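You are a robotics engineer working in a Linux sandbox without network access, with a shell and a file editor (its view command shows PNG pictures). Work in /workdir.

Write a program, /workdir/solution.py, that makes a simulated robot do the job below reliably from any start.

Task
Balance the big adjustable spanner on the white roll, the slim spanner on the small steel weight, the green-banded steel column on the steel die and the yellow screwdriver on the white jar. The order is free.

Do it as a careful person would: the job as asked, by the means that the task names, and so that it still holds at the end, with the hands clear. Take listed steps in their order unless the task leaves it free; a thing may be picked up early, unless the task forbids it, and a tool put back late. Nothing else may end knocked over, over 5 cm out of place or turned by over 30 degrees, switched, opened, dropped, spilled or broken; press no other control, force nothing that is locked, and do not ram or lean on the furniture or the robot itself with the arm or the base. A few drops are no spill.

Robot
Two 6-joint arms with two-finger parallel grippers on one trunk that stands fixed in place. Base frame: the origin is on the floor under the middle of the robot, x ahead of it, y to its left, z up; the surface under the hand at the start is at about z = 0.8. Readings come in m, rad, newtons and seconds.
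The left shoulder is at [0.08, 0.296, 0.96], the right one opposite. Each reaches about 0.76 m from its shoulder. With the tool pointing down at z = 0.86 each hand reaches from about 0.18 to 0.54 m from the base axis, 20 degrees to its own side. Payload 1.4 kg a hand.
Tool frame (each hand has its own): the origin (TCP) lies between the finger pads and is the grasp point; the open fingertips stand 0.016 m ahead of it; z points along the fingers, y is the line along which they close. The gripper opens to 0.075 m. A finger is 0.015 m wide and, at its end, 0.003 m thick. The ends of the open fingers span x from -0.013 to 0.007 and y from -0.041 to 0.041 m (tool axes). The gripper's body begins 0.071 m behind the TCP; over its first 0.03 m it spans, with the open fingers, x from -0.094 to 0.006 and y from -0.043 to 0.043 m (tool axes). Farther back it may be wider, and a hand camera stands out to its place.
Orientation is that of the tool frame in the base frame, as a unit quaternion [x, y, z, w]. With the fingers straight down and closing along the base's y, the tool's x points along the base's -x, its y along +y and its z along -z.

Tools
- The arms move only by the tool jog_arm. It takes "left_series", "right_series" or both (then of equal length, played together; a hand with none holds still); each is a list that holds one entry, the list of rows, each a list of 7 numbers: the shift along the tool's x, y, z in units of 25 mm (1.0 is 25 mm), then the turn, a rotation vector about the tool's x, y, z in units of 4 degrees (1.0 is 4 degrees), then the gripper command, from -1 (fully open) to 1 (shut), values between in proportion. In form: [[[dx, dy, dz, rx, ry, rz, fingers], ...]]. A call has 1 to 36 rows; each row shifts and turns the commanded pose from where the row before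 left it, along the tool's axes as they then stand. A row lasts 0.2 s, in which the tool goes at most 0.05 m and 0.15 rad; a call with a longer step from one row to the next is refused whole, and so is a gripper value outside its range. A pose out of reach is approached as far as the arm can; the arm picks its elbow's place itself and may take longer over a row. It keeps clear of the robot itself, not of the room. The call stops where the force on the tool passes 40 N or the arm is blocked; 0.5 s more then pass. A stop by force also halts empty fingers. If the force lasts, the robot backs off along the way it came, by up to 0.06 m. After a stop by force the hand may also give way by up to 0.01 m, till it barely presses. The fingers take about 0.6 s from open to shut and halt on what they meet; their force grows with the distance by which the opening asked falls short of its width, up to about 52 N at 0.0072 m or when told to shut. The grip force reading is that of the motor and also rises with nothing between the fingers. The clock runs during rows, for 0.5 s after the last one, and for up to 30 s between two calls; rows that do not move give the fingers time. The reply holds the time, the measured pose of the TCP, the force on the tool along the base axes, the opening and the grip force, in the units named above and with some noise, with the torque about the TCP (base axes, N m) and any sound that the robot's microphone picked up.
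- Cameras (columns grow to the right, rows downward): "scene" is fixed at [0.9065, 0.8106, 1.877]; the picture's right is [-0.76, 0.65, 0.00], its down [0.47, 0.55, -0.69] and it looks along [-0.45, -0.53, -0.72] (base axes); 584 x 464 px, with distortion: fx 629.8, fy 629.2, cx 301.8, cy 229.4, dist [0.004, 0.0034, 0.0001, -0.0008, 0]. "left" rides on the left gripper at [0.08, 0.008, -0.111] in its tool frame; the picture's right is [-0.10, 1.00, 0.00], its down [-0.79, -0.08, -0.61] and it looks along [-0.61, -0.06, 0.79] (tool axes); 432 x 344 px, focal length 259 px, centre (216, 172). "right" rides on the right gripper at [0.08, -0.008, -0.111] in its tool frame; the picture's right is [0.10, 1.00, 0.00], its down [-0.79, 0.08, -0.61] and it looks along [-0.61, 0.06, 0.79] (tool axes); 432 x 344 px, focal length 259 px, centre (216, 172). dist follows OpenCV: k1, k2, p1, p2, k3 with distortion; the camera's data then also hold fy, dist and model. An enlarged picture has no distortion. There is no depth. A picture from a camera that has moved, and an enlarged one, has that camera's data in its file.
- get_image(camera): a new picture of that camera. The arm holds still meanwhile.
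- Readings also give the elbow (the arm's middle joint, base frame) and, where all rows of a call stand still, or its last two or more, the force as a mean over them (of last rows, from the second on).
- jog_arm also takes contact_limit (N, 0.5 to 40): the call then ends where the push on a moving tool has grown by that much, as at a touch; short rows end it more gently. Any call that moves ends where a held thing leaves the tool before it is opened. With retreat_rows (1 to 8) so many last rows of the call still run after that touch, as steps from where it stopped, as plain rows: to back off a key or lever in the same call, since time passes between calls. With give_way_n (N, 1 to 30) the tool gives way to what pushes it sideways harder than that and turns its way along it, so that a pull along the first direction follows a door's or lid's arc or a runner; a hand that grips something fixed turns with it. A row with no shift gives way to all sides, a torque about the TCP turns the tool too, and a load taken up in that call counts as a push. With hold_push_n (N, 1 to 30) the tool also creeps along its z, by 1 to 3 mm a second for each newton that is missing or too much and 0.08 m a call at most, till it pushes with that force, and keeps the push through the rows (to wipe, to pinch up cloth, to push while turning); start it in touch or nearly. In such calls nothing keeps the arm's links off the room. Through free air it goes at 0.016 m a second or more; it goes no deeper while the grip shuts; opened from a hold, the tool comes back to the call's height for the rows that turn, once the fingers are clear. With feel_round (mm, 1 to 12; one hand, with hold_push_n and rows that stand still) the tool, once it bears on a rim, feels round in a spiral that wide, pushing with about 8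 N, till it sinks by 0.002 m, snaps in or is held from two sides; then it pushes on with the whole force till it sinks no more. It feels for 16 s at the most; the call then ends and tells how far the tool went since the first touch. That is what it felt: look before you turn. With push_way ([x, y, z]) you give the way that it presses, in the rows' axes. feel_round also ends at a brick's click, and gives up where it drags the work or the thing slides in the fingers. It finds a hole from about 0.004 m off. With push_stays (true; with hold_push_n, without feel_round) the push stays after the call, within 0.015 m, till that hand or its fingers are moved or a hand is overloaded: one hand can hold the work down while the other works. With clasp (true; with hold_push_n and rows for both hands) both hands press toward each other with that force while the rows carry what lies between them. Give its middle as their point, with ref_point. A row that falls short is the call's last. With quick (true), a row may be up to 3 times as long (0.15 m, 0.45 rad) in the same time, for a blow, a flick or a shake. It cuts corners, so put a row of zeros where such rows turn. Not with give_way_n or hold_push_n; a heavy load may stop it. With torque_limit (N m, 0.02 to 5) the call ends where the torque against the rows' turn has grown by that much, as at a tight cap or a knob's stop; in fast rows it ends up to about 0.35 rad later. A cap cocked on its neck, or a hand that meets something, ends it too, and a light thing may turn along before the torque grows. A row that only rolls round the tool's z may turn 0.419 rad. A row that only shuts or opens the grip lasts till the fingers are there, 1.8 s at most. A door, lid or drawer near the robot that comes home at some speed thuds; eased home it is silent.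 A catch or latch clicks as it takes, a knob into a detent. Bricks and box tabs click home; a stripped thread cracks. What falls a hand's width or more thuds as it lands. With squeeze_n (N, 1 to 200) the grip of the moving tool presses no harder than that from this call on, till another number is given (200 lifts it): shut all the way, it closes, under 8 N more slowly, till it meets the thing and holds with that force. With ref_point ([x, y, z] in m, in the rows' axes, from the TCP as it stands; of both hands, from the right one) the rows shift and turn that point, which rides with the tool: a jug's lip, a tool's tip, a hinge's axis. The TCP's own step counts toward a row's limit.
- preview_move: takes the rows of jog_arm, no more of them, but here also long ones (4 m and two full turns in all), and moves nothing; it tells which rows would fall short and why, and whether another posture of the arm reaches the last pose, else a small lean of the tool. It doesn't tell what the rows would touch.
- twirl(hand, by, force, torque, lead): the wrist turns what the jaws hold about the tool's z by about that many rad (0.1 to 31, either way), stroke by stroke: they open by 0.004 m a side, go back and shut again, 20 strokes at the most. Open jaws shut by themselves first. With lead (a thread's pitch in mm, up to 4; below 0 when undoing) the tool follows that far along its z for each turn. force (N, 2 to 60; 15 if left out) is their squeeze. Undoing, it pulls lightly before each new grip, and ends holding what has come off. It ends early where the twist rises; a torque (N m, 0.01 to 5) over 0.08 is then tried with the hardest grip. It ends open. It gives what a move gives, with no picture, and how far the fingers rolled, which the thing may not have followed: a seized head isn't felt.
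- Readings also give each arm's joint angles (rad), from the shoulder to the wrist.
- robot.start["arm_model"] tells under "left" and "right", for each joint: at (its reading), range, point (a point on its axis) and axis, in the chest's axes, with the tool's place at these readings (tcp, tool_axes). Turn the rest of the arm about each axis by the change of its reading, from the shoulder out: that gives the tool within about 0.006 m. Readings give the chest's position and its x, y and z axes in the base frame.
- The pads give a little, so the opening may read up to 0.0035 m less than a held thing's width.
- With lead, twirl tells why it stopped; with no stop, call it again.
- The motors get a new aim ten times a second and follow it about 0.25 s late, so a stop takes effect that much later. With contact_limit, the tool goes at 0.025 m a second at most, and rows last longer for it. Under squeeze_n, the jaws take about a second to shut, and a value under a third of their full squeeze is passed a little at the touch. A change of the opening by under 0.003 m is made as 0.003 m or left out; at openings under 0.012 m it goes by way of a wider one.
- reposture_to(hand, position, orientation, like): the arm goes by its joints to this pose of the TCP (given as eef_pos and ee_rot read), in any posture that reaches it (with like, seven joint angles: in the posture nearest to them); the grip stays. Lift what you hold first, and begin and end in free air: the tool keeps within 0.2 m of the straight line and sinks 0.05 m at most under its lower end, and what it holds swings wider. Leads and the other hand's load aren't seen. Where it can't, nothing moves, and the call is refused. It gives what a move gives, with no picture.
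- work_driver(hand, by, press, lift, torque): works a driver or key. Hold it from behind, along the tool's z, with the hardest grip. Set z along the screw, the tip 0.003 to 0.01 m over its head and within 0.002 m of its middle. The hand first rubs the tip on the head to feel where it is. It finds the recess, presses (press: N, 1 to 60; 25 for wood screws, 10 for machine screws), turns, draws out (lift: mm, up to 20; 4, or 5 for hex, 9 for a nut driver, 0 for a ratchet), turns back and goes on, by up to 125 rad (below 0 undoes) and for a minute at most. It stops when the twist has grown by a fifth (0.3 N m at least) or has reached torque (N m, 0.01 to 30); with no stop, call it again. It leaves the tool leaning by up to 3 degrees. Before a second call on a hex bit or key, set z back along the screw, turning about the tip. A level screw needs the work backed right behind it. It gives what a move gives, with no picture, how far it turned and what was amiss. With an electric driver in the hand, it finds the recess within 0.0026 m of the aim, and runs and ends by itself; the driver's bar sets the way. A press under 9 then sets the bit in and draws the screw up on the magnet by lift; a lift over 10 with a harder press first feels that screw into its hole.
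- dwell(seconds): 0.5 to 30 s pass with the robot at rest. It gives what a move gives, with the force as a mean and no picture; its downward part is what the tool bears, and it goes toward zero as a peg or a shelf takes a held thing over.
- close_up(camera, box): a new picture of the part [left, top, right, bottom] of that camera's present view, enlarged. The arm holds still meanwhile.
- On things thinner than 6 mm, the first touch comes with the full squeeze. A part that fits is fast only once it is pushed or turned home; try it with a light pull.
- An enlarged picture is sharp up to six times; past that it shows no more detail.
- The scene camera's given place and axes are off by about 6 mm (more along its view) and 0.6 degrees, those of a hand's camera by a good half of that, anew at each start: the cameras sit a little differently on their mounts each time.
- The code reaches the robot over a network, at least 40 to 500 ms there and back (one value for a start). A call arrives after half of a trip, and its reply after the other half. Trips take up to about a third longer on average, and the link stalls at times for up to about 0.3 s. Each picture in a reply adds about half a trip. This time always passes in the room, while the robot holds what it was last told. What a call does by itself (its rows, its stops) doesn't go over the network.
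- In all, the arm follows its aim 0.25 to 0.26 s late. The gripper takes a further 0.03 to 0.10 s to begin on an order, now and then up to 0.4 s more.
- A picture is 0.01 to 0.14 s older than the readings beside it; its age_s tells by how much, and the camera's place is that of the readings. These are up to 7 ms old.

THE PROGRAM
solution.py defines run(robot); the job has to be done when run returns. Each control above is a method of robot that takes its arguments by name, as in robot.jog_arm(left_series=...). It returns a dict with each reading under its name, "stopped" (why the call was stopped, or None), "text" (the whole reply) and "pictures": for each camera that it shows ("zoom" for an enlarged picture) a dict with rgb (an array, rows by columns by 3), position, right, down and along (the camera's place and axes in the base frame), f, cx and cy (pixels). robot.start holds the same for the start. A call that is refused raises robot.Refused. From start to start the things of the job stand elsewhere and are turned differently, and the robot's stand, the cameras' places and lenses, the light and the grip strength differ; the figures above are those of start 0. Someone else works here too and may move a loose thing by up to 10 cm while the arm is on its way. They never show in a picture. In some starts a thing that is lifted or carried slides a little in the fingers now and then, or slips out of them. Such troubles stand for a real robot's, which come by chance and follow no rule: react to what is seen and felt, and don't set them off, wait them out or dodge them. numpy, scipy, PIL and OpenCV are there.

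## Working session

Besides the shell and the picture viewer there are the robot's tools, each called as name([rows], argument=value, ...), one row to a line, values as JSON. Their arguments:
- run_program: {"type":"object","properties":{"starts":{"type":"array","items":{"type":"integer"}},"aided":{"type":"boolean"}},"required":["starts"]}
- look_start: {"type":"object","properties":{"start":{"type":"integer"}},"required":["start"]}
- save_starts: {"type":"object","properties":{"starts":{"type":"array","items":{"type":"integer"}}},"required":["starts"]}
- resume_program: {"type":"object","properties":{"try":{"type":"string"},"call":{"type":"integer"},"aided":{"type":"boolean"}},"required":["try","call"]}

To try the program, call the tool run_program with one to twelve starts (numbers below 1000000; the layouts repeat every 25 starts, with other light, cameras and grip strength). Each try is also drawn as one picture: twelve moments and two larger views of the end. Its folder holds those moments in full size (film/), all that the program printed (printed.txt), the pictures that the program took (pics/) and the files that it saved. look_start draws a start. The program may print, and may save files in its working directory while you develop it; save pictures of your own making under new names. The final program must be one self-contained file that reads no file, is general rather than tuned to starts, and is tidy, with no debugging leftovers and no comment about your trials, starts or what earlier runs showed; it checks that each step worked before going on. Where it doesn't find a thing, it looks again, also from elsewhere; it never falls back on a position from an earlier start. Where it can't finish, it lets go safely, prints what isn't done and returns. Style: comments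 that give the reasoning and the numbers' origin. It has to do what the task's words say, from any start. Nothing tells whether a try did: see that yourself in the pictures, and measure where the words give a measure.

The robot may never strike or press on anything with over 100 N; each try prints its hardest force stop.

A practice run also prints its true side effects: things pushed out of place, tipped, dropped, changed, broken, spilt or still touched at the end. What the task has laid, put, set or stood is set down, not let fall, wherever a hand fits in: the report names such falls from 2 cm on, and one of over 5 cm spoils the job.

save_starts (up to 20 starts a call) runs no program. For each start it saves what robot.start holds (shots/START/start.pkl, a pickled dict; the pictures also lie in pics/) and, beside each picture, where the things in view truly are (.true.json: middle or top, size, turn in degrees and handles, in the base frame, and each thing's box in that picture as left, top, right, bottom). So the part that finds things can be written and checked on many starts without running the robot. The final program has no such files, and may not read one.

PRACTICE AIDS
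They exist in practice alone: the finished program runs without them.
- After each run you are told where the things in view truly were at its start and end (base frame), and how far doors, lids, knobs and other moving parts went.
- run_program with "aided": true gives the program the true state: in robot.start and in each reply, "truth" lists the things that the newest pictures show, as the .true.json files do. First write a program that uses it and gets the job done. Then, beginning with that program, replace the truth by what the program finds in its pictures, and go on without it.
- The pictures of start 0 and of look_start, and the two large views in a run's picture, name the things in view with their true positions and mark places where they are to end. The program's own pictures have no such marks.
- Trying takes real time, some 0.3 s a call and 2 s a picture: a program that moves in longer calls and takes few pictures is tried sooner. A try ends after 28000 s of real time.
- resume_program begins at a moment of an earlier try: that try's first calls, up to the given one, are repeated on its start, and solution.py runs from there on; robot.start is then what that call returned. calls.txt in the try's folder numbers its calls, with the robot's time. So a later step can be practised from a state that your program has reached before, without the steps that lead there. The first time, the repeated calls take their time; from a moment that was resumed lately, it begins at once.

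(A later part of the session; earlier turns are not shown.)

View /workdir/viz/m_spanner.png

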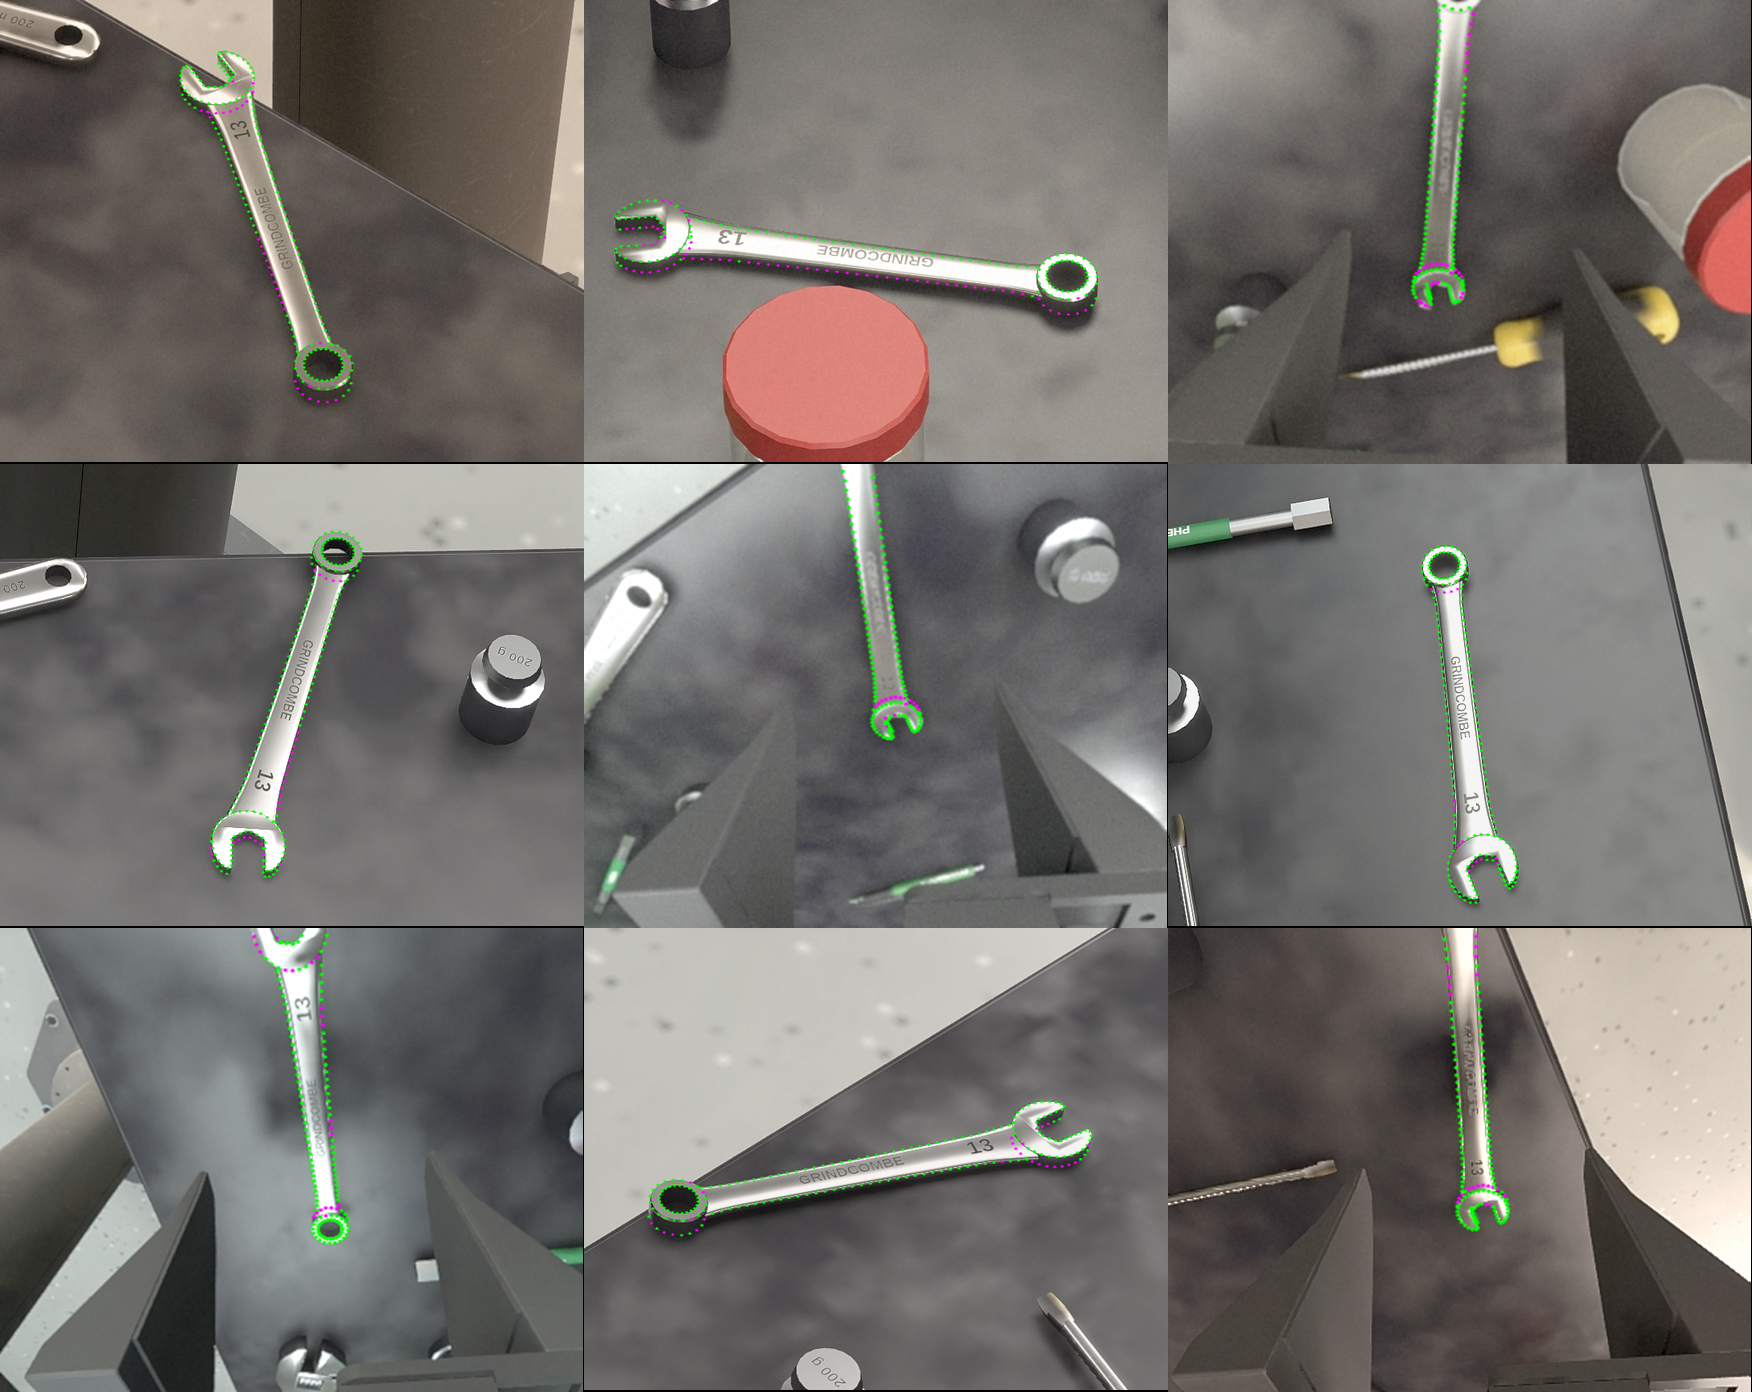

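```bash
cd /workdir; ls; ls dev runs viz | head -100; wc -l dev/*.py; cat dev/lib0.py
```

```text
dev
pics
runs
shots
solution.py
start0
viz
dev:
exp1.py
exp2.py
kin0.py
lib0.py
rect.py
refine.py
reg.pkl
sheet.py
t1.py
t2.py
tab.py
vis0.py

runs:
002_start1
004_start3
005_start28
005_start3
006_start11
006_start17
006_start4
006_start6

viz:
a.png
b.png
m_adjustable_spanner.png
m_blending_jar.png
m_flat_screwdriver.png
m_green-banded_steel_column.png
m_label_roll.png
m_pellet_die.png
m_spanner.png
m_test_weight.png
reg11.png
reg17.png
reg4.png
reg6.png
sc0.png
sc18.png
sc9.png
   23 dev/exp1.py
   22 dev/exp2.py
   21 dev/kin0.py
   96 dev/lib0.py
   22 dev/rect.py
   63 dev/refine.py
   11 dev/sheet.py
   16 dev/t1.py
   30 dev/t2.py
   18 dev/tab.py
  259 dev/vis0.py
  581 total
import numpy as np, pickle
from scipy.spatial.transform import Rotation as Rot
np.set_printoptions(precision=4,suppress=True,linewidth=170)
SIDE={'left':1,'right':-1}
R0=np.diag([-1.,1,-1])
def rv(v): return Rot.from_rotvec(v).as_matrix()
def lg(R): return Rot.from_matrix(R).as_rotvec()
def Rz(a): return rv([0,0,a])
def Ry(a): return rv([0,a,0])
def Rx(a): return rv([a,0,0])
def pose(R,p):
    T=np.eye(4);T[:3,:3]=R;T[:3,3]=p;return T
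inv=np.linalg.inv
FORE=np.hypot(.245,.06); BEND=np.arctan2(.06,.245)
def ik(hand,T):
    s=SIDE[hand]
    W=T[:3,3]-T[:3,:3]@[.044,0,.1663]-[.06,.3*s,.96]
    a=np.arctan2(W[1],W[0])
    phi,b,c=Rot.from_matrix(Rz(-a)@T[:3,:3]@R0).as_euler('YXZ')
    r=np.hypot(W[0],W[1])-.02+.074*np.sin(phi); z=W[2]+.074*np.cos(phi)
    D=np.hypot(r,z)
    cs=(D*D-.264**2-FORE**2)/(2*.264*FORE)
    if abs(cs)>1: return None
    e=np.arccos(cs)
    q2=np.arctan2(r,z)-np.arctan2(FORE*np.sin(e),.264+FORE*np.cos(e))
    q4=e+BEND
    return np.array([-s*a,q2,q4,phi+np.pi-q2-q4,np.pi/2+s*b,s*c])
def fk(hand,q):
    s=SIDE[hand]
    a=-s*q[0]; phi=q[1]+q[2]+q[3]-np.pi
    W=np.array([.02,0,0])+Ry(q[1])@[0,0,.264]+Ry(q[1]+q[2]-np.pi/2)@[.245,0,.06]+Ry(phi)@[0,0,-.074]
    R=Rz(a)@Ry(phi)@Rx(s*(q[4]-np.pi/2))@Rz(s*q[5])@R0
    return pose(R,Rz(a)@W+[.06,.3*s,.96]+R@[.044,0,.1663])
LO=np.array([-2.58,-1.53,.42,-1.536,.035,-2.059]);HI=np.array([3.0,2.059,3.05,1.536,3.1,2.059])
def margin(hand,T):
    q=ik(hand,T)
    return -1 if q is None else min((q-LO).min(),(HI-q).min())
def read(r,h): return pose(Rot.from_quat(r[h+'_ee_rot']).as_matrix(),r[h+'_eef_pos'])
def joints(r,h): return np.delete(r[h+'_joint angles'],2)
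class Arm:
    def __init__(s,robot,h):
        s.robot=robot;s.h=h;s.r=robot.start;s.cmd=read(s.r,h);s.g=-1
    def rows(s,T,step=.02,n=None):
        A=s.cmd; w=lg(A[:3,:3].T@T[:3,:3]); d=T[:3,3]-A[:3,3]
        n=n or max(1,int(np.ceil(max(np.linalg.norm(d)/step,np.linalg.norm(w)/.12))))
        out=[]
        for k in range(n):
            Rk=A[:3,:3]@rv(w*k/n)
            out.append([*(Rk.T@d/n/.025),*(w/n/np.radians(4)),s.g])
        s.cmd=T.copy()
        return [[float(x) for x in r] for r in out]
    def jog(s,rows,**k):
        for i in range(0,len(rows),36):
            s.r=s.robot.jog_arm(**{s.h+'_series':[rows[i:i+36]]},**k)
        return s.r
    def go(s,T,step=.02,n=None,**k): return s.jog(s.rows(T,step,n),**k)
    def repo(s,T):
        s.r=s.robot.reposture_to(hand=s.h,position=T[:3,3].tolist(),orientation=Rot.from_matrix(T[:3,:3]).as_quat().tolist());s.cmd=T.copy();return s.r
    @property
    def T(s): return read(s.r,s.h)
def lean_pose(h,p,yaw=None,extra=0.):
    d=np.array(p[:2])-[.06,.3*SIDE[h]]; a=np.arctan2(d[1],d[0])
    if yaw is None: yaw=a
    for l in np.radians(np.arange(0,60,2)):
        T=pose(rv(np.array([np.sin(a),-np.cos(a),0])*(l+extra))@Rz(yaw)@R0,p)
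        if margin(h,T)>.15: return T
def truth(r,n):
    for t in r['truth']:
        if t['name']==n: return t
NAMES=['adjustable spanner','label roll','spanner','test weight','green-banded steel column','pellet die','flat screwdriver','blending jar']
def zoom_at(robot,cam,p,pts,pad=6):
    c=np.asarray(pts)-p['position']
    u=p['cx']+p['f']*(c@p['right'])/(c@p['along']); v=p['cy']+p['f']*(c@p['down'])/(c@p['along'])
    H,W=p['rgb'].shape[:2]
    w=max(u.max()-u.min()+2*pad,(v.max()-v.min()+2*pad)*W/H,W/6); w=min(w,W);hh=w*H/W
    l=np.clip((u.max()+u.min())/2-w/2,0,W-w);t=np.clip((v.max()+v.min())/2-hh/2,0,H-hh)
    return robot.close_up(camera=cam,box=[int(l),int(t),int(l+w),int(t+hh)])
def corners(t):
    R=Rz(np.radians(t['yaw']))
    return np.array([R@(np.array(t['size'])/2*[a,b,c])+t['centre'] for a in(-1,1) for b in(-1,1) for c in(-1,1)])
LO[2]=.6
def jgo(A,T,step=.03):
    qa=ik(A.h,A.cmd); qb=ik(A.h,T)
    P=[fk(A.h,qa+(qb-qa)*t) for t in np.linspace(0,1,21)]
    L=sum(np.linalg.norm(a[:3,3]-b[:3,3]) for a,b in zip(P,P[1:]));Wd=sum(np.linalg.norm(lg(a[:3,:3].T@b[:3,:3])) for a,b in zip(P,P[1:]))
    n=int(max(L/step,Wd/.11))+1
    rows=[]
    for k in range(1,n+1): rows+=A.rows(fk(A.h,qa+(qb-qa)*k/n),n=1)
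    return A.jog(rows)
def park(A): jgo(A,fk(A.h,np.array([-1.3,.1,1.65,1.35,1.57,0])))
def best_pose(h,p,yaws):
    c=[lean_pose(h,p,y) for y in yaws]; c=[T for T in c if T is not None]
    return min(c,key=lambda T:abs(ik(h,T)[5])*.2+T[2,2]) if c else None
def mount(h):
    s=SIDE[h]; r=np.array([-.0975*s,.9952,0]); a=np.array([-.609,-.0597*s,.791])
    return pose(Rot.from_matrix(np.c_[r,np.cross(a,r),a]).as_matrix(),[.0802,.0078*s,-.1113])
```

```bash
cd /workdir; cat dev/vis0.py; cat dev/exp2.py
```

```text
import numpy as np, cv2
from scipy.spatial.transform import Rotation as Rot
MM=1e-3
def rv(v): return cv2.Rodrigues(np.asarray(v,float))[0]
def lg(R): return Rot.from_matrix(R).as_rotvec()
def Rz(a): return rv([0,0,a])
def pose(R,p):
    T=np.eye(4);T[:3,:3]=R;T[:3,3]=p;return T
inv=np.linalg.inv
def unit(v): return v/np.maximum(np.linalg.norm(v,axis=-1,keepdims=True),1e-12)
def at(T,P): return np.asarray(P)@T[:3,:3].T+T[:3,3]
ALONG_X=np.array([[0,0,1.],[1,0,0],[0,1,0]])   # local z -> x
class Lathe:
    def __init__(s,profile,rims,axes=np.eye(3),step=2.5,shift=(0,0,0),limb=1.):
        s.profile=np.array(profile,float); s.rims=rims; s.axes=axes; s.step=step; s.shift=np.array(shift,float); s.limb=limb
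        s.counts=[max(1,int(round(np.hypot(*d)/step))) for d in np.diff(s.profile,axis=0)]
        s.rimn=[max(16,int(2*np.pi*r/step)) for r,z in s.profile]
    def edges(s,eye):
        e=(eye-s.shift)@s.axes; rho=np.hypot(e[0],e[1]); th=np.arctan2(e[1],e[0])
        P=[];D=[];W=[]
        slope=np.vstack([[1,0],np.diff(s.profile,axis=0),[-1,0]])
        for i,((r,z),n) in enumerate(zip(s.profile,s.rimn)):
            a=(np.arange(n)+.5)*2*np.pi/n
            f0,f1=(dz*(rho*np.cos(a)-r)-dr*(e[2]-z)>0 for dr,dz in slope[i:i+2]); a=a+th
            P.append(np.c_[r*np.cos(a),r*np.sin(a),np.full(n,z)]); D.append(np.c_[-np.sin(a),np.cos(a),0*a]); W.append(np.where(f0!=f1,1 if z or s.axes[2,2]==0 else .6,f0*s.rims.get(i,0)))
        for p,q,n in zip(s.profile,s.profile[1:],s.counts):
            dr,dz=q-p
            c=(p[0]+dr/max(dz,1e-6)*(e[2]-p[1]))/rho
            r,z=(p+np.outer((np.arange(n)+.5)/n,q-p)).T
            for sg in (1,-1):
                a=th+sg*np.arccos(np.clip(c,-1,1))
                P.append(np.c_[r*np.cos(a),r*np.sin(a),z]); D.append(np.tile(unit(np.array([dr*np.cos(a),dr*np.sin(a),dz])),(n,1))); W.append(np.full(n,s.limb*(abs(c)<1 and dz>1.4)))
        return np.vstack(P)@s.axes.T+s.shift,np.vstack(D)@s.axes.T,np.concatenate(W)
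    def inside(s,P):
        L=(P-s.shift)@s.axes
        f=lambda z:np.interp(z,s.profile[:,1],s.profile[:,0],0,0)
        return np.hypot(L[...,0],L[...,1])<np.minimum(f(L[...,2]-.1),f(L[...,2]+.1))-.15
    def hulls(s):
        a=np.arange(16)*np.pi/8
        C=[np.c_[r*np.cos(a),r*np.sin(a),np.full(16,z)]@s.axes.T+s.shift for r,z in s.profile]
        return [np.vstack(c) for c in zip(C,C[1:])]
class Plate:
    """outline runs anticlockwise (material on its left)"""
    def __init__(s,outline,half,round_=0.,closed=True,axes=np.eye(3),step=2.5,shift=(0,0,0),weight=1.,corners=False,under=.4):
        s.outline=np.array(outline,float); s.half=np.array([half],float); s.round=round_; s.closed=closed; s.axes=axes; s.shift=np.array(shift,float); s.weight=weight; s.corners=corners; s.under=under; s.step=step
        o=s.loop(); s.counts=[max(1,int(round(np.hypot(*d)/step))) for d in np.diff(o,axis=0)]
    def loop(s): return np.vstack([s.outline,s.outline[:1]]) if s.closed else s.outline
    def edges(s,eye):
        e=(eye-s.shift)@s.axes; o=np.c_[s.loop(),np.zeros(len(s.loop()))]; h=s.half[0]; ez=np.array([0,0,1.])
        P=np.vstack([p+np.outer((np.arange(n)+.5)/n,q-p) for p,q,n in zip(o,o[1:],s.counts)])
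        D=np.repeat(unit(np.diff(o,axis=0)),s.counts,axis=0); M=np.cross(D,ez)
        facing=((e-P)*M).sum(1)>0
        if s.round:
            S=unit(np.cross(D,e-P)); S*=np.sign((S*M).sum(1))[:,None]
            P=P-s.round*M+(h-s.round)*np.sign(S[:,2:])*ez+s.round*S; W=np.ones(len(P))
        else:
            up=np.sign(e[2])
            W=np.r_[np.where(facing|(abs(e[2])>h),1,0),facing*s.under]; P=np.vstack([P+up*h*ez,P-up*h*ez]); D=np.vstack([D,D])
        if s.corners:
            n=int(2*h/s.step); f=((e-o[:-1])*np.cross(np.diff(o,axis=0),ez)).sum(1)>0
            for p,w in zip(o,f|np.roll(f,1)):
                P=np.vstack([P,p+np.outer((2*np.arange(n)+1)/n-1,h*ez)]); D=np.vstack([D,np.tile(ez,(n,1))]); W=np.r_[W,np.full(n,w*.5)]
        return P@s.axes.T+s.shift,D@s.axes.T,W*s.weight
    def inside(s,P):
        if not s.corners: return np.zeros(P.shape[:-1],bool)
        L=(P-s.shift)@s.axes
        return (np.hypot(L[...,0],L[...,1])<6)&(abs(L[...,2])<s.half[0]-.1)
    def hulls(s):
        return [np.vstack([np.c_[s.outline,np.full(len(s.outline),z)] for z in(-s.half[0],s.half[0])])@s.axes.T+s.shift]
def circle(x,y,r,n=12,sg=1,a0=0): return [(x+r*np.cos(a),y+r*np.sin(a)) for a in a0+sg*np.arange(n)*2*np.pi/n]
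MARCH=np.geomspace(.4,70,26)
class Model:
    def __init__(s,name,parts,rest=0.): s.name=name;s.parts=parts;s.rest=rest
    def edges(s,eye,keep=False):
        eye=eye/MM
        P,D,W=(np.concatenate(x) for x in zip(*(p.edges(eye) for p in s.parts)))
        k=W>0; Q=P[k,None]+unit(eye-P[k])[:,None]*MARCH[:,None]
        for p in s.parts: W[k]*=~p.inside(Q).any(1)
        k=slice(None) if keep else W>0
        return P[k]*MM,D[k],W[k]
    def hulls(s): return [h*MM for p in s.parts for h in p.hulls()]
def px(pts,x0,y0,sl): return [((x-x0[0])/7+x0[1],(y0+(x-x0[0])*sl-y)/7) for x,y in pts]
def shank(hw): return [(x,-w) for x,w in hw],[(x,w) for x,w in hw[::-1]]
ah=px([(1113,178),(1122,130),(1148,68),(1172,53),(1250,35),(1330,27),(1400,42),(1480,65),(1520,95),(1560,150),(1579,190),(1575,223),(1395,163),(1372,235),(1548,298),(1543,318),(1480,360),(1420,397),(1380,402),(1335,393),(1324,372),(1333,327),(1306,317),(1292,360),(1275,362),(1192,330),(1160,280)][::-1],(228,-91.5),191,.008)
aw=px([(1255,122),(1357,157),(1312,281),(1211,244)],(228,-91.5),191,.008)
lo,hi=shank([(-102.5,2.5),(-99,7.8),(-92,11),(-39,10.3),(4,10),(19,11.1),(34,12.8)])
sh=px([(1347,1760),(1353,1718),(1378,1683),(1415,1662),(1455,1657),(1495,1665),(1518,1682),(1517,1694),(1425,1717),(1412,1770),(1448,1812),(1542,1788),(1543,1800),(1525,1832),(1490,1856),(1450,1864),(1410,1857),(1375,1832),(1355,1800)][::-1],(399,-76.4),1762,.0)
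slo,shi=shank([(-66.5,7.1),(-56,6.3),(-33,6.6),(10,7.05),(45,7.7),(61,9.3)])
HEX=circle(0,0,7.1,6,1,0)
MODELS={
 'adjustable spanner':Model('adjustable spanner',[Plate(ah,7.2,step=3),Plate(aw,7.2,under=0),Plate(hi+lo,4,3,closed=False,step=3.5),Plate(circle(-91.5,0,5.5,10,-1),4,under=0)],.0075),
 'spanner':Model('spanner',[Plate(sh,3),Plate(slo,2,1.9,closed=False,step=3.5),Plate(shi,2,1.9,closed=False,step=3.5),Plate(circle(-76.4,0,10.7,20),4.2),Plate(circle(-76.4,0,7.3,12,-1),4.2,under=0)],.0037),
 'green-banded steel column':Model('green-banded steel column',[Lathe([(4,-60),(4,-30.01),(4.75,-30),(4.75,30),(4,30.01),(4,60)],{2:1.5,3:1.5},ALONG_X,3),
     Plate(HEX,9,axes=ALONG_X,shift=(-69,0,0),corners=True,under=1),Plate(HEX,9,axes=ALONG_X,shift=(69,0,0),corners=True,under=1)],.0064),
 'flat screwdriver':Model('flat screwdriver',[Lathe([(5,-107),(11,-105),(14.5,-100),(16,-92),(16.2,-80),(16,-60),(15.2,-45),(13,-30),(12.3,-22),(13.3,-12),(12,-6),(8,-3),(2.8,-2.9),(2.8,88),(3.3,102)],{12:.5},ALONG_X,3.5)],.0153),
 'label roll':Model('label roll',[Lathe([(33.8,0),(33.8,40),(13,40.01),(11,40.02)],{0:1,1:1,2:1,3:.6},step=4)]),
 'blending jar':Model('blending jar',[Lathe([(30,0),(30,70.8),(31,71),(31,83.5),(29.5,85)],{0:.7,2:1,3:1,4:.5},step=4)]),
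 'test weight':Model('test weight',[Lathe([(15.1,0),(15.1,30.7),(6.3,33),(6.3,37),(12,40.5),(10.6,46)],{0:.6,1:1,4:1,5:1},step=2)]),
 'pellet die':Model('pellet die',[Lathe([(24,0),(24,10),(22.7,11.6),(21,11.9),(21,46.3),(19.7,48),(6.5,48.01),(6.5,64.5),(5.3,66)],{0:.5,1:1,2:.5,3:.5,4:1,5:.5,6:.5,7:1,8:1},step=2.5)]),
}
class View:
    def __init__(s,p):
        rgb=p['rgb']; s.f=p['f']; s.c=np.array([p['cx'],p['cy']])-PIXEL
        if 'dist' in p:
            K=np.array([[p['f'],0,s.c[0]],[0,p['fy'],s.c[1]],[0,0,1]]); K2=K.copy();K2[1,1]=p['f']
            rgb=cv2.undistort(rgb,K,np.array(p['dist']),None,K2)
        s.rgb=rgb; s.h,s.w=rgb.shape[:2]
        s.T=pose(Rot.from_matrix(np.c_[p['right'],p['down'],p['along']]).as_matrix(),p['position'])
        im=cv2.GaussianBlur(cv2.transform(np.sqrt(rgb.astype('f4')+10),OPPONENT),(0,0),.9)
        s.gx=cv2.Scharr(im,-1,1,0)/32; s.gy=cv2.Scharr(im,-1,0,1)/32
        s.noise=float(np.median(np.linalg.norm(s.gx[::3,::3],axis=2)))
    def project(s,T,P):
        C=(P-T[:3,3])@T[:3,:3]
        return s.c+s.f*C[...,:2]/np.maximum(C[...,2:],1e-3),C
PIXEL=.5
OPPONENT=np.array([[.58,.58,.58],[-.6,1.2,-.6],[.8,0,-.8]])
def seen_edges(view,Tc,model,To,mask=None):
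    P,D,W=model.edges(at(inv(To),Tc[:3,3]))
    X=at(To,P); uv,C=view.project(Tc,X)
    d=view.project(Tc,X+1e-4*D@To[:3,:3].T)[0]-uv
    W=W*np.clip(np.linalg.norm(d,axis=1)/(1e-4*view.f/np.maximum(C[:,2],1e-3)),0,1)
    n=unit(d)[:,::-1]*[1,-1]
    ok=(C[:,2]>.02)&(uv>3).all(1)&(uv<[view.w-4,view.h-4]).all(1)
    if mask is not None: ok[ok]=mask[uv[ok,1].astype(int),uv[ok,0].astype(int)]==0
    return X[ok],C[ok],uv[ok],n[ok],W[ok],ok
def edge_profile(view,uv,n,reach):
    s=np.arange(-reach,reach+1); t=n[:,::-1]*[1,-1]
    gn=gt=0
    for o in (-2,0,2):
        q=(uv[:,None]+s[:,None]*n[:,None]+o*t[:,None]).astype('f4')
        gx,gy=(cv2.remap(g,q[...,0],q[...,1],cv2.INTER_LINEAR) for g in (view.gx,view.gy))
        gn=gn+gx*n[:,None,:1]+gy*n[:,None,1:]; gt=gt+gx*t[:,None,:1]+gy*t[:,None,1:]
    gn,gt=abs(gn)/3,abs(gt)/3
    return np.linalg.norm(gn*(gn**2/(gn**2+2*gt**2+1e-9))**2,axis=2)
def nearest_edges(view,uv,n,spread):
    reach=int(2.5*spread)+5
    g=edge_profile(view,uv,n,reach)
    a,b,c=g[:,:-2],g[:,1:-1],g[:,2:]
    off=np.arange(1-reach,reach)+np.clip(.5*(a-c)/np.minimum(a-2*b+c,-1e-9),-.5,.5)
    side=np.minimum(np.roll(b,3,1),np.roll(b,-3,1))
    clear=np.maximum(b-side,0)
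    w=((b>=a)&(b>c))*clear/(clear+4*view.noise+.1)*np.exp(-.5*(off/spread)**2)
    k=w.argmax(1); i=np.arange(len(k))
    return off[i,k],w[i,k]
class Body:
    def __init__(s,T,shift,turn):
        s.T0=T.copy(); s.T=T.copy(); s.info=np.diag(1/np.r_[np.broadcast_to(shift,3),np.broadcast_to(np.radians(turn),3)]**2)
    def error(s): return np.r_[s.T[:3,3]-s.T0[:3,3],lg(s.T[:3,:3]@s.T0[:3,:3].T)]
def fit(sights,spreads):
    """sights: (view, camera body, model, object body, mask)"""
    bodies=list({id(b):b for s in sights for b in (s[1],s[3])}.values())
    for sp in spreads:
        H=np.zeros((6*len(bodies),)*2); g=np.zeros(len(H)); q=[]
        for k,b in enumerate(bodies):
            H[6*k:6*k+6,6*k:6*k+6]=b.info; g[6*k:6*k+6]=-b.info@b.error()
        for view,cam,model,obj,mask in sights:
            X,C,uv,n,W,_=seen_edges(view,cam.T,model,obj.T,mask)
            if len(X)<4: q.append(0); continue
            mmpx=view.f*MM/np.median(C[:,2]); spread=max(1.,sp*mmpx)
            off,w=nearest_edges(view,uv,n,spread)
            a=view.f/C[:,2:]*np.c_[n,-(n*C[:,:2]).sum(1)/C[:,2]]@cam.T[:3,:3].T
            J=np.zeros((len(X),len(H)))
            for b,sg in ((obj,1),(cam,-1)):
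                k=6*bodies.index(b); J[:,k:k+6]=sg*np.c_[a,np.cross(X-b.T[:3,3],a)]
            wt=w*W/spread**2
            H+=J.T@(J*wt[:,None]); g+=J.T@(wt*off); q.append((w*W).sum()/W.sum())
        d=np.linalg.solve(H,g)
        for k,b in enumerate(bodies):
            b.T=pose(rv(d[6*k+3:6*k+6])@b.T[:3,:3],b.T[:3,3]+d[6*k:6*k+3])
    return q
def draw(view,items,scale=1,gamma=.7):
    im=cv2.resize((255*(view.rgb/255.)**gamma).astype('u1'),None,fx=scale,fy=scale,interpolation=cv2.INTER_CUBIC)
    for Tc,model,To,mask in items:
        X,C,uv,n,W,_=seen_edges(view,Tc,model,To,mask)
        if len(X)<1: continue
        off,w=nearest_edges(view,uv,n,1.)
        for p,ww in zip(uv,w): cv2.circle(im,tuple(np.round(((p+.5)*scale-.5)*16).astype(int)),12,(0,255,0) if ww>.25 else (255,0,255),-1,cv2.LINE_AA,4)
    return im
def true_pose(t):
    m=MODELS[t['name']]
    return pose(Rz(np.radians(t['yaw']))@rv([0,np.radians(.5) if t['name']=='spanner' else 0,0]),[t['centre'][0],t['centre'][1],.8+m.rest])

def ramp(x,a,b): return np.clip((x-a)/(b-a),0,1)
def responses(view):
    if hasattr(view,'_r'): return view._r
    out=[]
    xx,xy,yy=((a*b).sum(2) for a,b in ((view.gx,view.gx),(view.gx,view.gy),(view.gy,view.gy)))
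    for a in np.arange(8)*np.pi/8:
        c,s=np.cos(a),np.sin(a)
        gn=np.sqrt(np.maximum(c*c*xx+2*c*s*xy+s*s*yy,0)).astype('f4'); gt=np.sqrt(np.maximum(xx+yy-gn*gn,0))
        cl=np.maximum(gn-1.5*gt-.7*cv2.GaussianBlur(gn,(0,0),3),0)
        out.append(cl/(cl+4*view.noise+.2))
    r,g,b=cv2.split(cv2.GaussianBlur(view.rgb.astype('f4'),(0,0),1)+10)
    out+=[ramp((g-np.maximum(r,b))/g,.04,.16),ramp((np.minimum(r,g)-b)/g,.22,.4),ramp((r-np.maximum(g,b))/r,.17,.3),ramp(np.minimum(g,r)/np.median(g),1.1,1.6)]
    view._r=out
    return out
GREEN,YELLOW,RED,WHITE=8,9,10,11
MARKS={'green-banded steel column':(GREEN,[(x,y,0) for x in(-26,-18,18,26) for y in (-2,2)]),
 'flat screwdriver':(YELLOW,[(x,y,0) for x in(-99,-16,-9) for y in (-7,7)]),
 'blending jar':(RED,[(x,y,85) for x,y in circle(0,0,24,8)]),
 'label roll':(WHITE,[(x,y,40) for x,y in circle(0,0,24,8)])}
def blurred(view,size,mask=None):
    k=max(1,int(round(size/2)))*2+1 if size>1.5 else 1
    R=[cv2.GaussianBlur(cv2.dilate(r,np.ones((k,k),'u1')) if i<8 else r,(0,0),max(.6,size*.45)) for i,r in enumerate(responses(view))]
    if mask is not None: R=[np.where(mask>0,np.float32(.15),r) for r in R]
    return R
def template(view,Tc,model,To):
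    P,D,W=model.edges(at(inv(To),Tc[:3,3]))
    X=at(To,P); uv,C=view.project(Tc,X)
    d=view.project(Tc,X+1e-4*D@To[:3,:3].T)[0]-uv
    W=W*np.clip(np.linalg.norm(d,axis=1)/(1e-4*view.f/np.maximum(C[:,2],1e-3)),0,1); W/=W.sum()
    ch=np.round(np.arctan2(-d[:,0],d[:,1])/np.pi*8).astype(int)%8
    if model.name in MARKS:
        c,M=MARKS[model.name]
        X=np.vstack([X,at(To,np.array(M)*MM)]); ch=np.r_[ch,[c]*len(M)]; W=np.r_[W*.75,[.25/len(M)]*len(M)]
    return X,ch,W
def register(view,Tc,items,mask=None,reach=40,rolls=np.arange(-7.5,8,1.5)):
    R=np.pad(np.array(blurred(view,3,mask)),((0,0),(reach,reach),(reach,reach)),constant_values=.1)
    best=[]
    for roll in rolls:
        T=Tc@pose(Rz(np.radians(roll)),[0,0,0]); S=np.zeros((2*reach+1,)*2,'f4')
        for m,To in items:
            X,ch,W=template(view,T,m,To); uv,C=view.project(T,X)
            ok=(C[:,2]>.02)&(uv>0).all(1)&(uv<[view.w-1,view.h-1]).all(1)
            for (u,v),k,w in zip(np.round(uv[ok]).astype(int),ch[ok],W[ok]): S+=w*R[k,v:v+2*reach+1,u:u+2*reach+1]
        v,u=np.unravel_index(S.argmax(),S.shape)
        best.append((S.max(),T@pose(rv(np.array([v-reach,reach-u,0])/view.f*.92),[0,0,0])))
    return [b[1] for b in sorted(best,key=lambda b:-b[0])]
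def search(view,Tc,model,lo,hi,yaws,mask=None,keep=4,step=.002,z=None):
    z=.8+model.rest if z is None else z
    lo=np.array(lo,float);hi=np.array(hi,float); eye=Tc[:3,3]
    dist=np.linalg.norm(np.r_[(lo+hi)/2,z]-eye)
    R=blurred(view,step*view.f/dist,mask); pad=int(.125/step)
    n=np.ceil((hi-lo)/step).astype(int)+1; maps={}
    K=np.array([[view.f,0,view.c[0]],[0,view.f,view.c[1]],[0,0,1]])@Tc[:3,:3].T
    def plane(c,level):
        if (c,level) not in maps:
            H=K@np.c_[[step,0,0],[0,step,0],np.r_[lo-pad*step,z+level*.015]-eye]
            maps[c,level]=cv2.warpPerspective(R[c],H,tuple(n+2*pad),flags=cv2.INTER_LINEAR|cv2.WARP_INVERSE_MAP,borderValue=.15)
        return maps[c,level]
    best=np.zeros(n[::-1],'f4'); turn=np.zeros(n[::-1])
    cuts=[np.linspace(0,k,int(k*step/(.45*dist))+2).astype(int) for k in n]
    for x0,x1 in zip(cuts[0],cuts[0][1:]):
        for y0,y1 in zip(cuts[1],cuts[1][1:]):
            c=lo+step*np.array([x0+x1,y0+y1])/2
            for yaw in yaws:
                X,ch,W=template(view,Tc,model,pose(Rz(yaw),[*c,z]))
                lev=np.round((X[:,2]-z)/.015).astype(int)
                Q=eye+(X-eye)*((z+lev*.015-eye[2])/(X[:,2]-eye[2]))[:,None]
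                o=np.clip(np.round((Q[:,:2]-c)/step).astype(int),-pad,pad)+pad
                S=np.zeros((y1-y0,x1-x0),'f4')
                for (i,j),k,l,w in zip(o,ch,lev,W): S=cv2.scaleAdd(plane(k,l)[y0+j:y1+j,x0+i:x1+i],w,S)
                b=best[y0:y1,x0:x1]; turn[y0:y1,x0:x1][S>b]=yaw; np.maximum(b,S,out=b)
    out=[]
    for _ in range(keep):
        j,i=np.unravel_index(best.argmax(),best.shape)
        out.append((float(best[j,i]),pose(Rz(turn[j,i]),[*(lo+step*np.array([i,j])),z])))
        cv2.circle(best,(int(i),int(j)),3,0,-1)
    return out
def run(robot):
    st=robot.start; log=[]
    arms={h:Arm(robot,h) for h in SIDE}
    for A in arms.values(): park(A)
    r=robot.get_image(camera='scene'); log.append(('scene',None,r)); ps=r['pictures']['scene']
    tr={n:truth(r,n) for n in NAMES if truth(r,n)}
    for n,t in tr.items():
        log.append(('scene',n,zoom_at(robot,'scene',ps,corners(t),10)))
    for h,A in arms.items():
        mine=[n for n in tr if (tr[n]['centre'][1]>0)==(h=='left')]
        for n in sorted(mine,key=lambda n:-abs(tr[n]['centre'][1])):
            t=tr[n]; p=np.array(t['centre']); y=np.radians(t['yaw'])
            yaws=[y,y+np.pi] if t['size'][0]>.1 else [None]
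            for k,z in enumerate([.95,max(.89,t['foot_top_z'][1]+.045),.95]):
                T=best_pose(h,[p[0],p[1],z],yaws)
                if T is None: continue
                jgo(A,T)
                if k==2: continue
                r=robot.get_image(camera=h); log.append((h,n,r))
                if k==1: log.append((h,n,zoom_at(robot,h,r['pictures'][h],corners(t),25)))
        park(A)
    pickle.dump(log,open('log.pkl','wb'))
```

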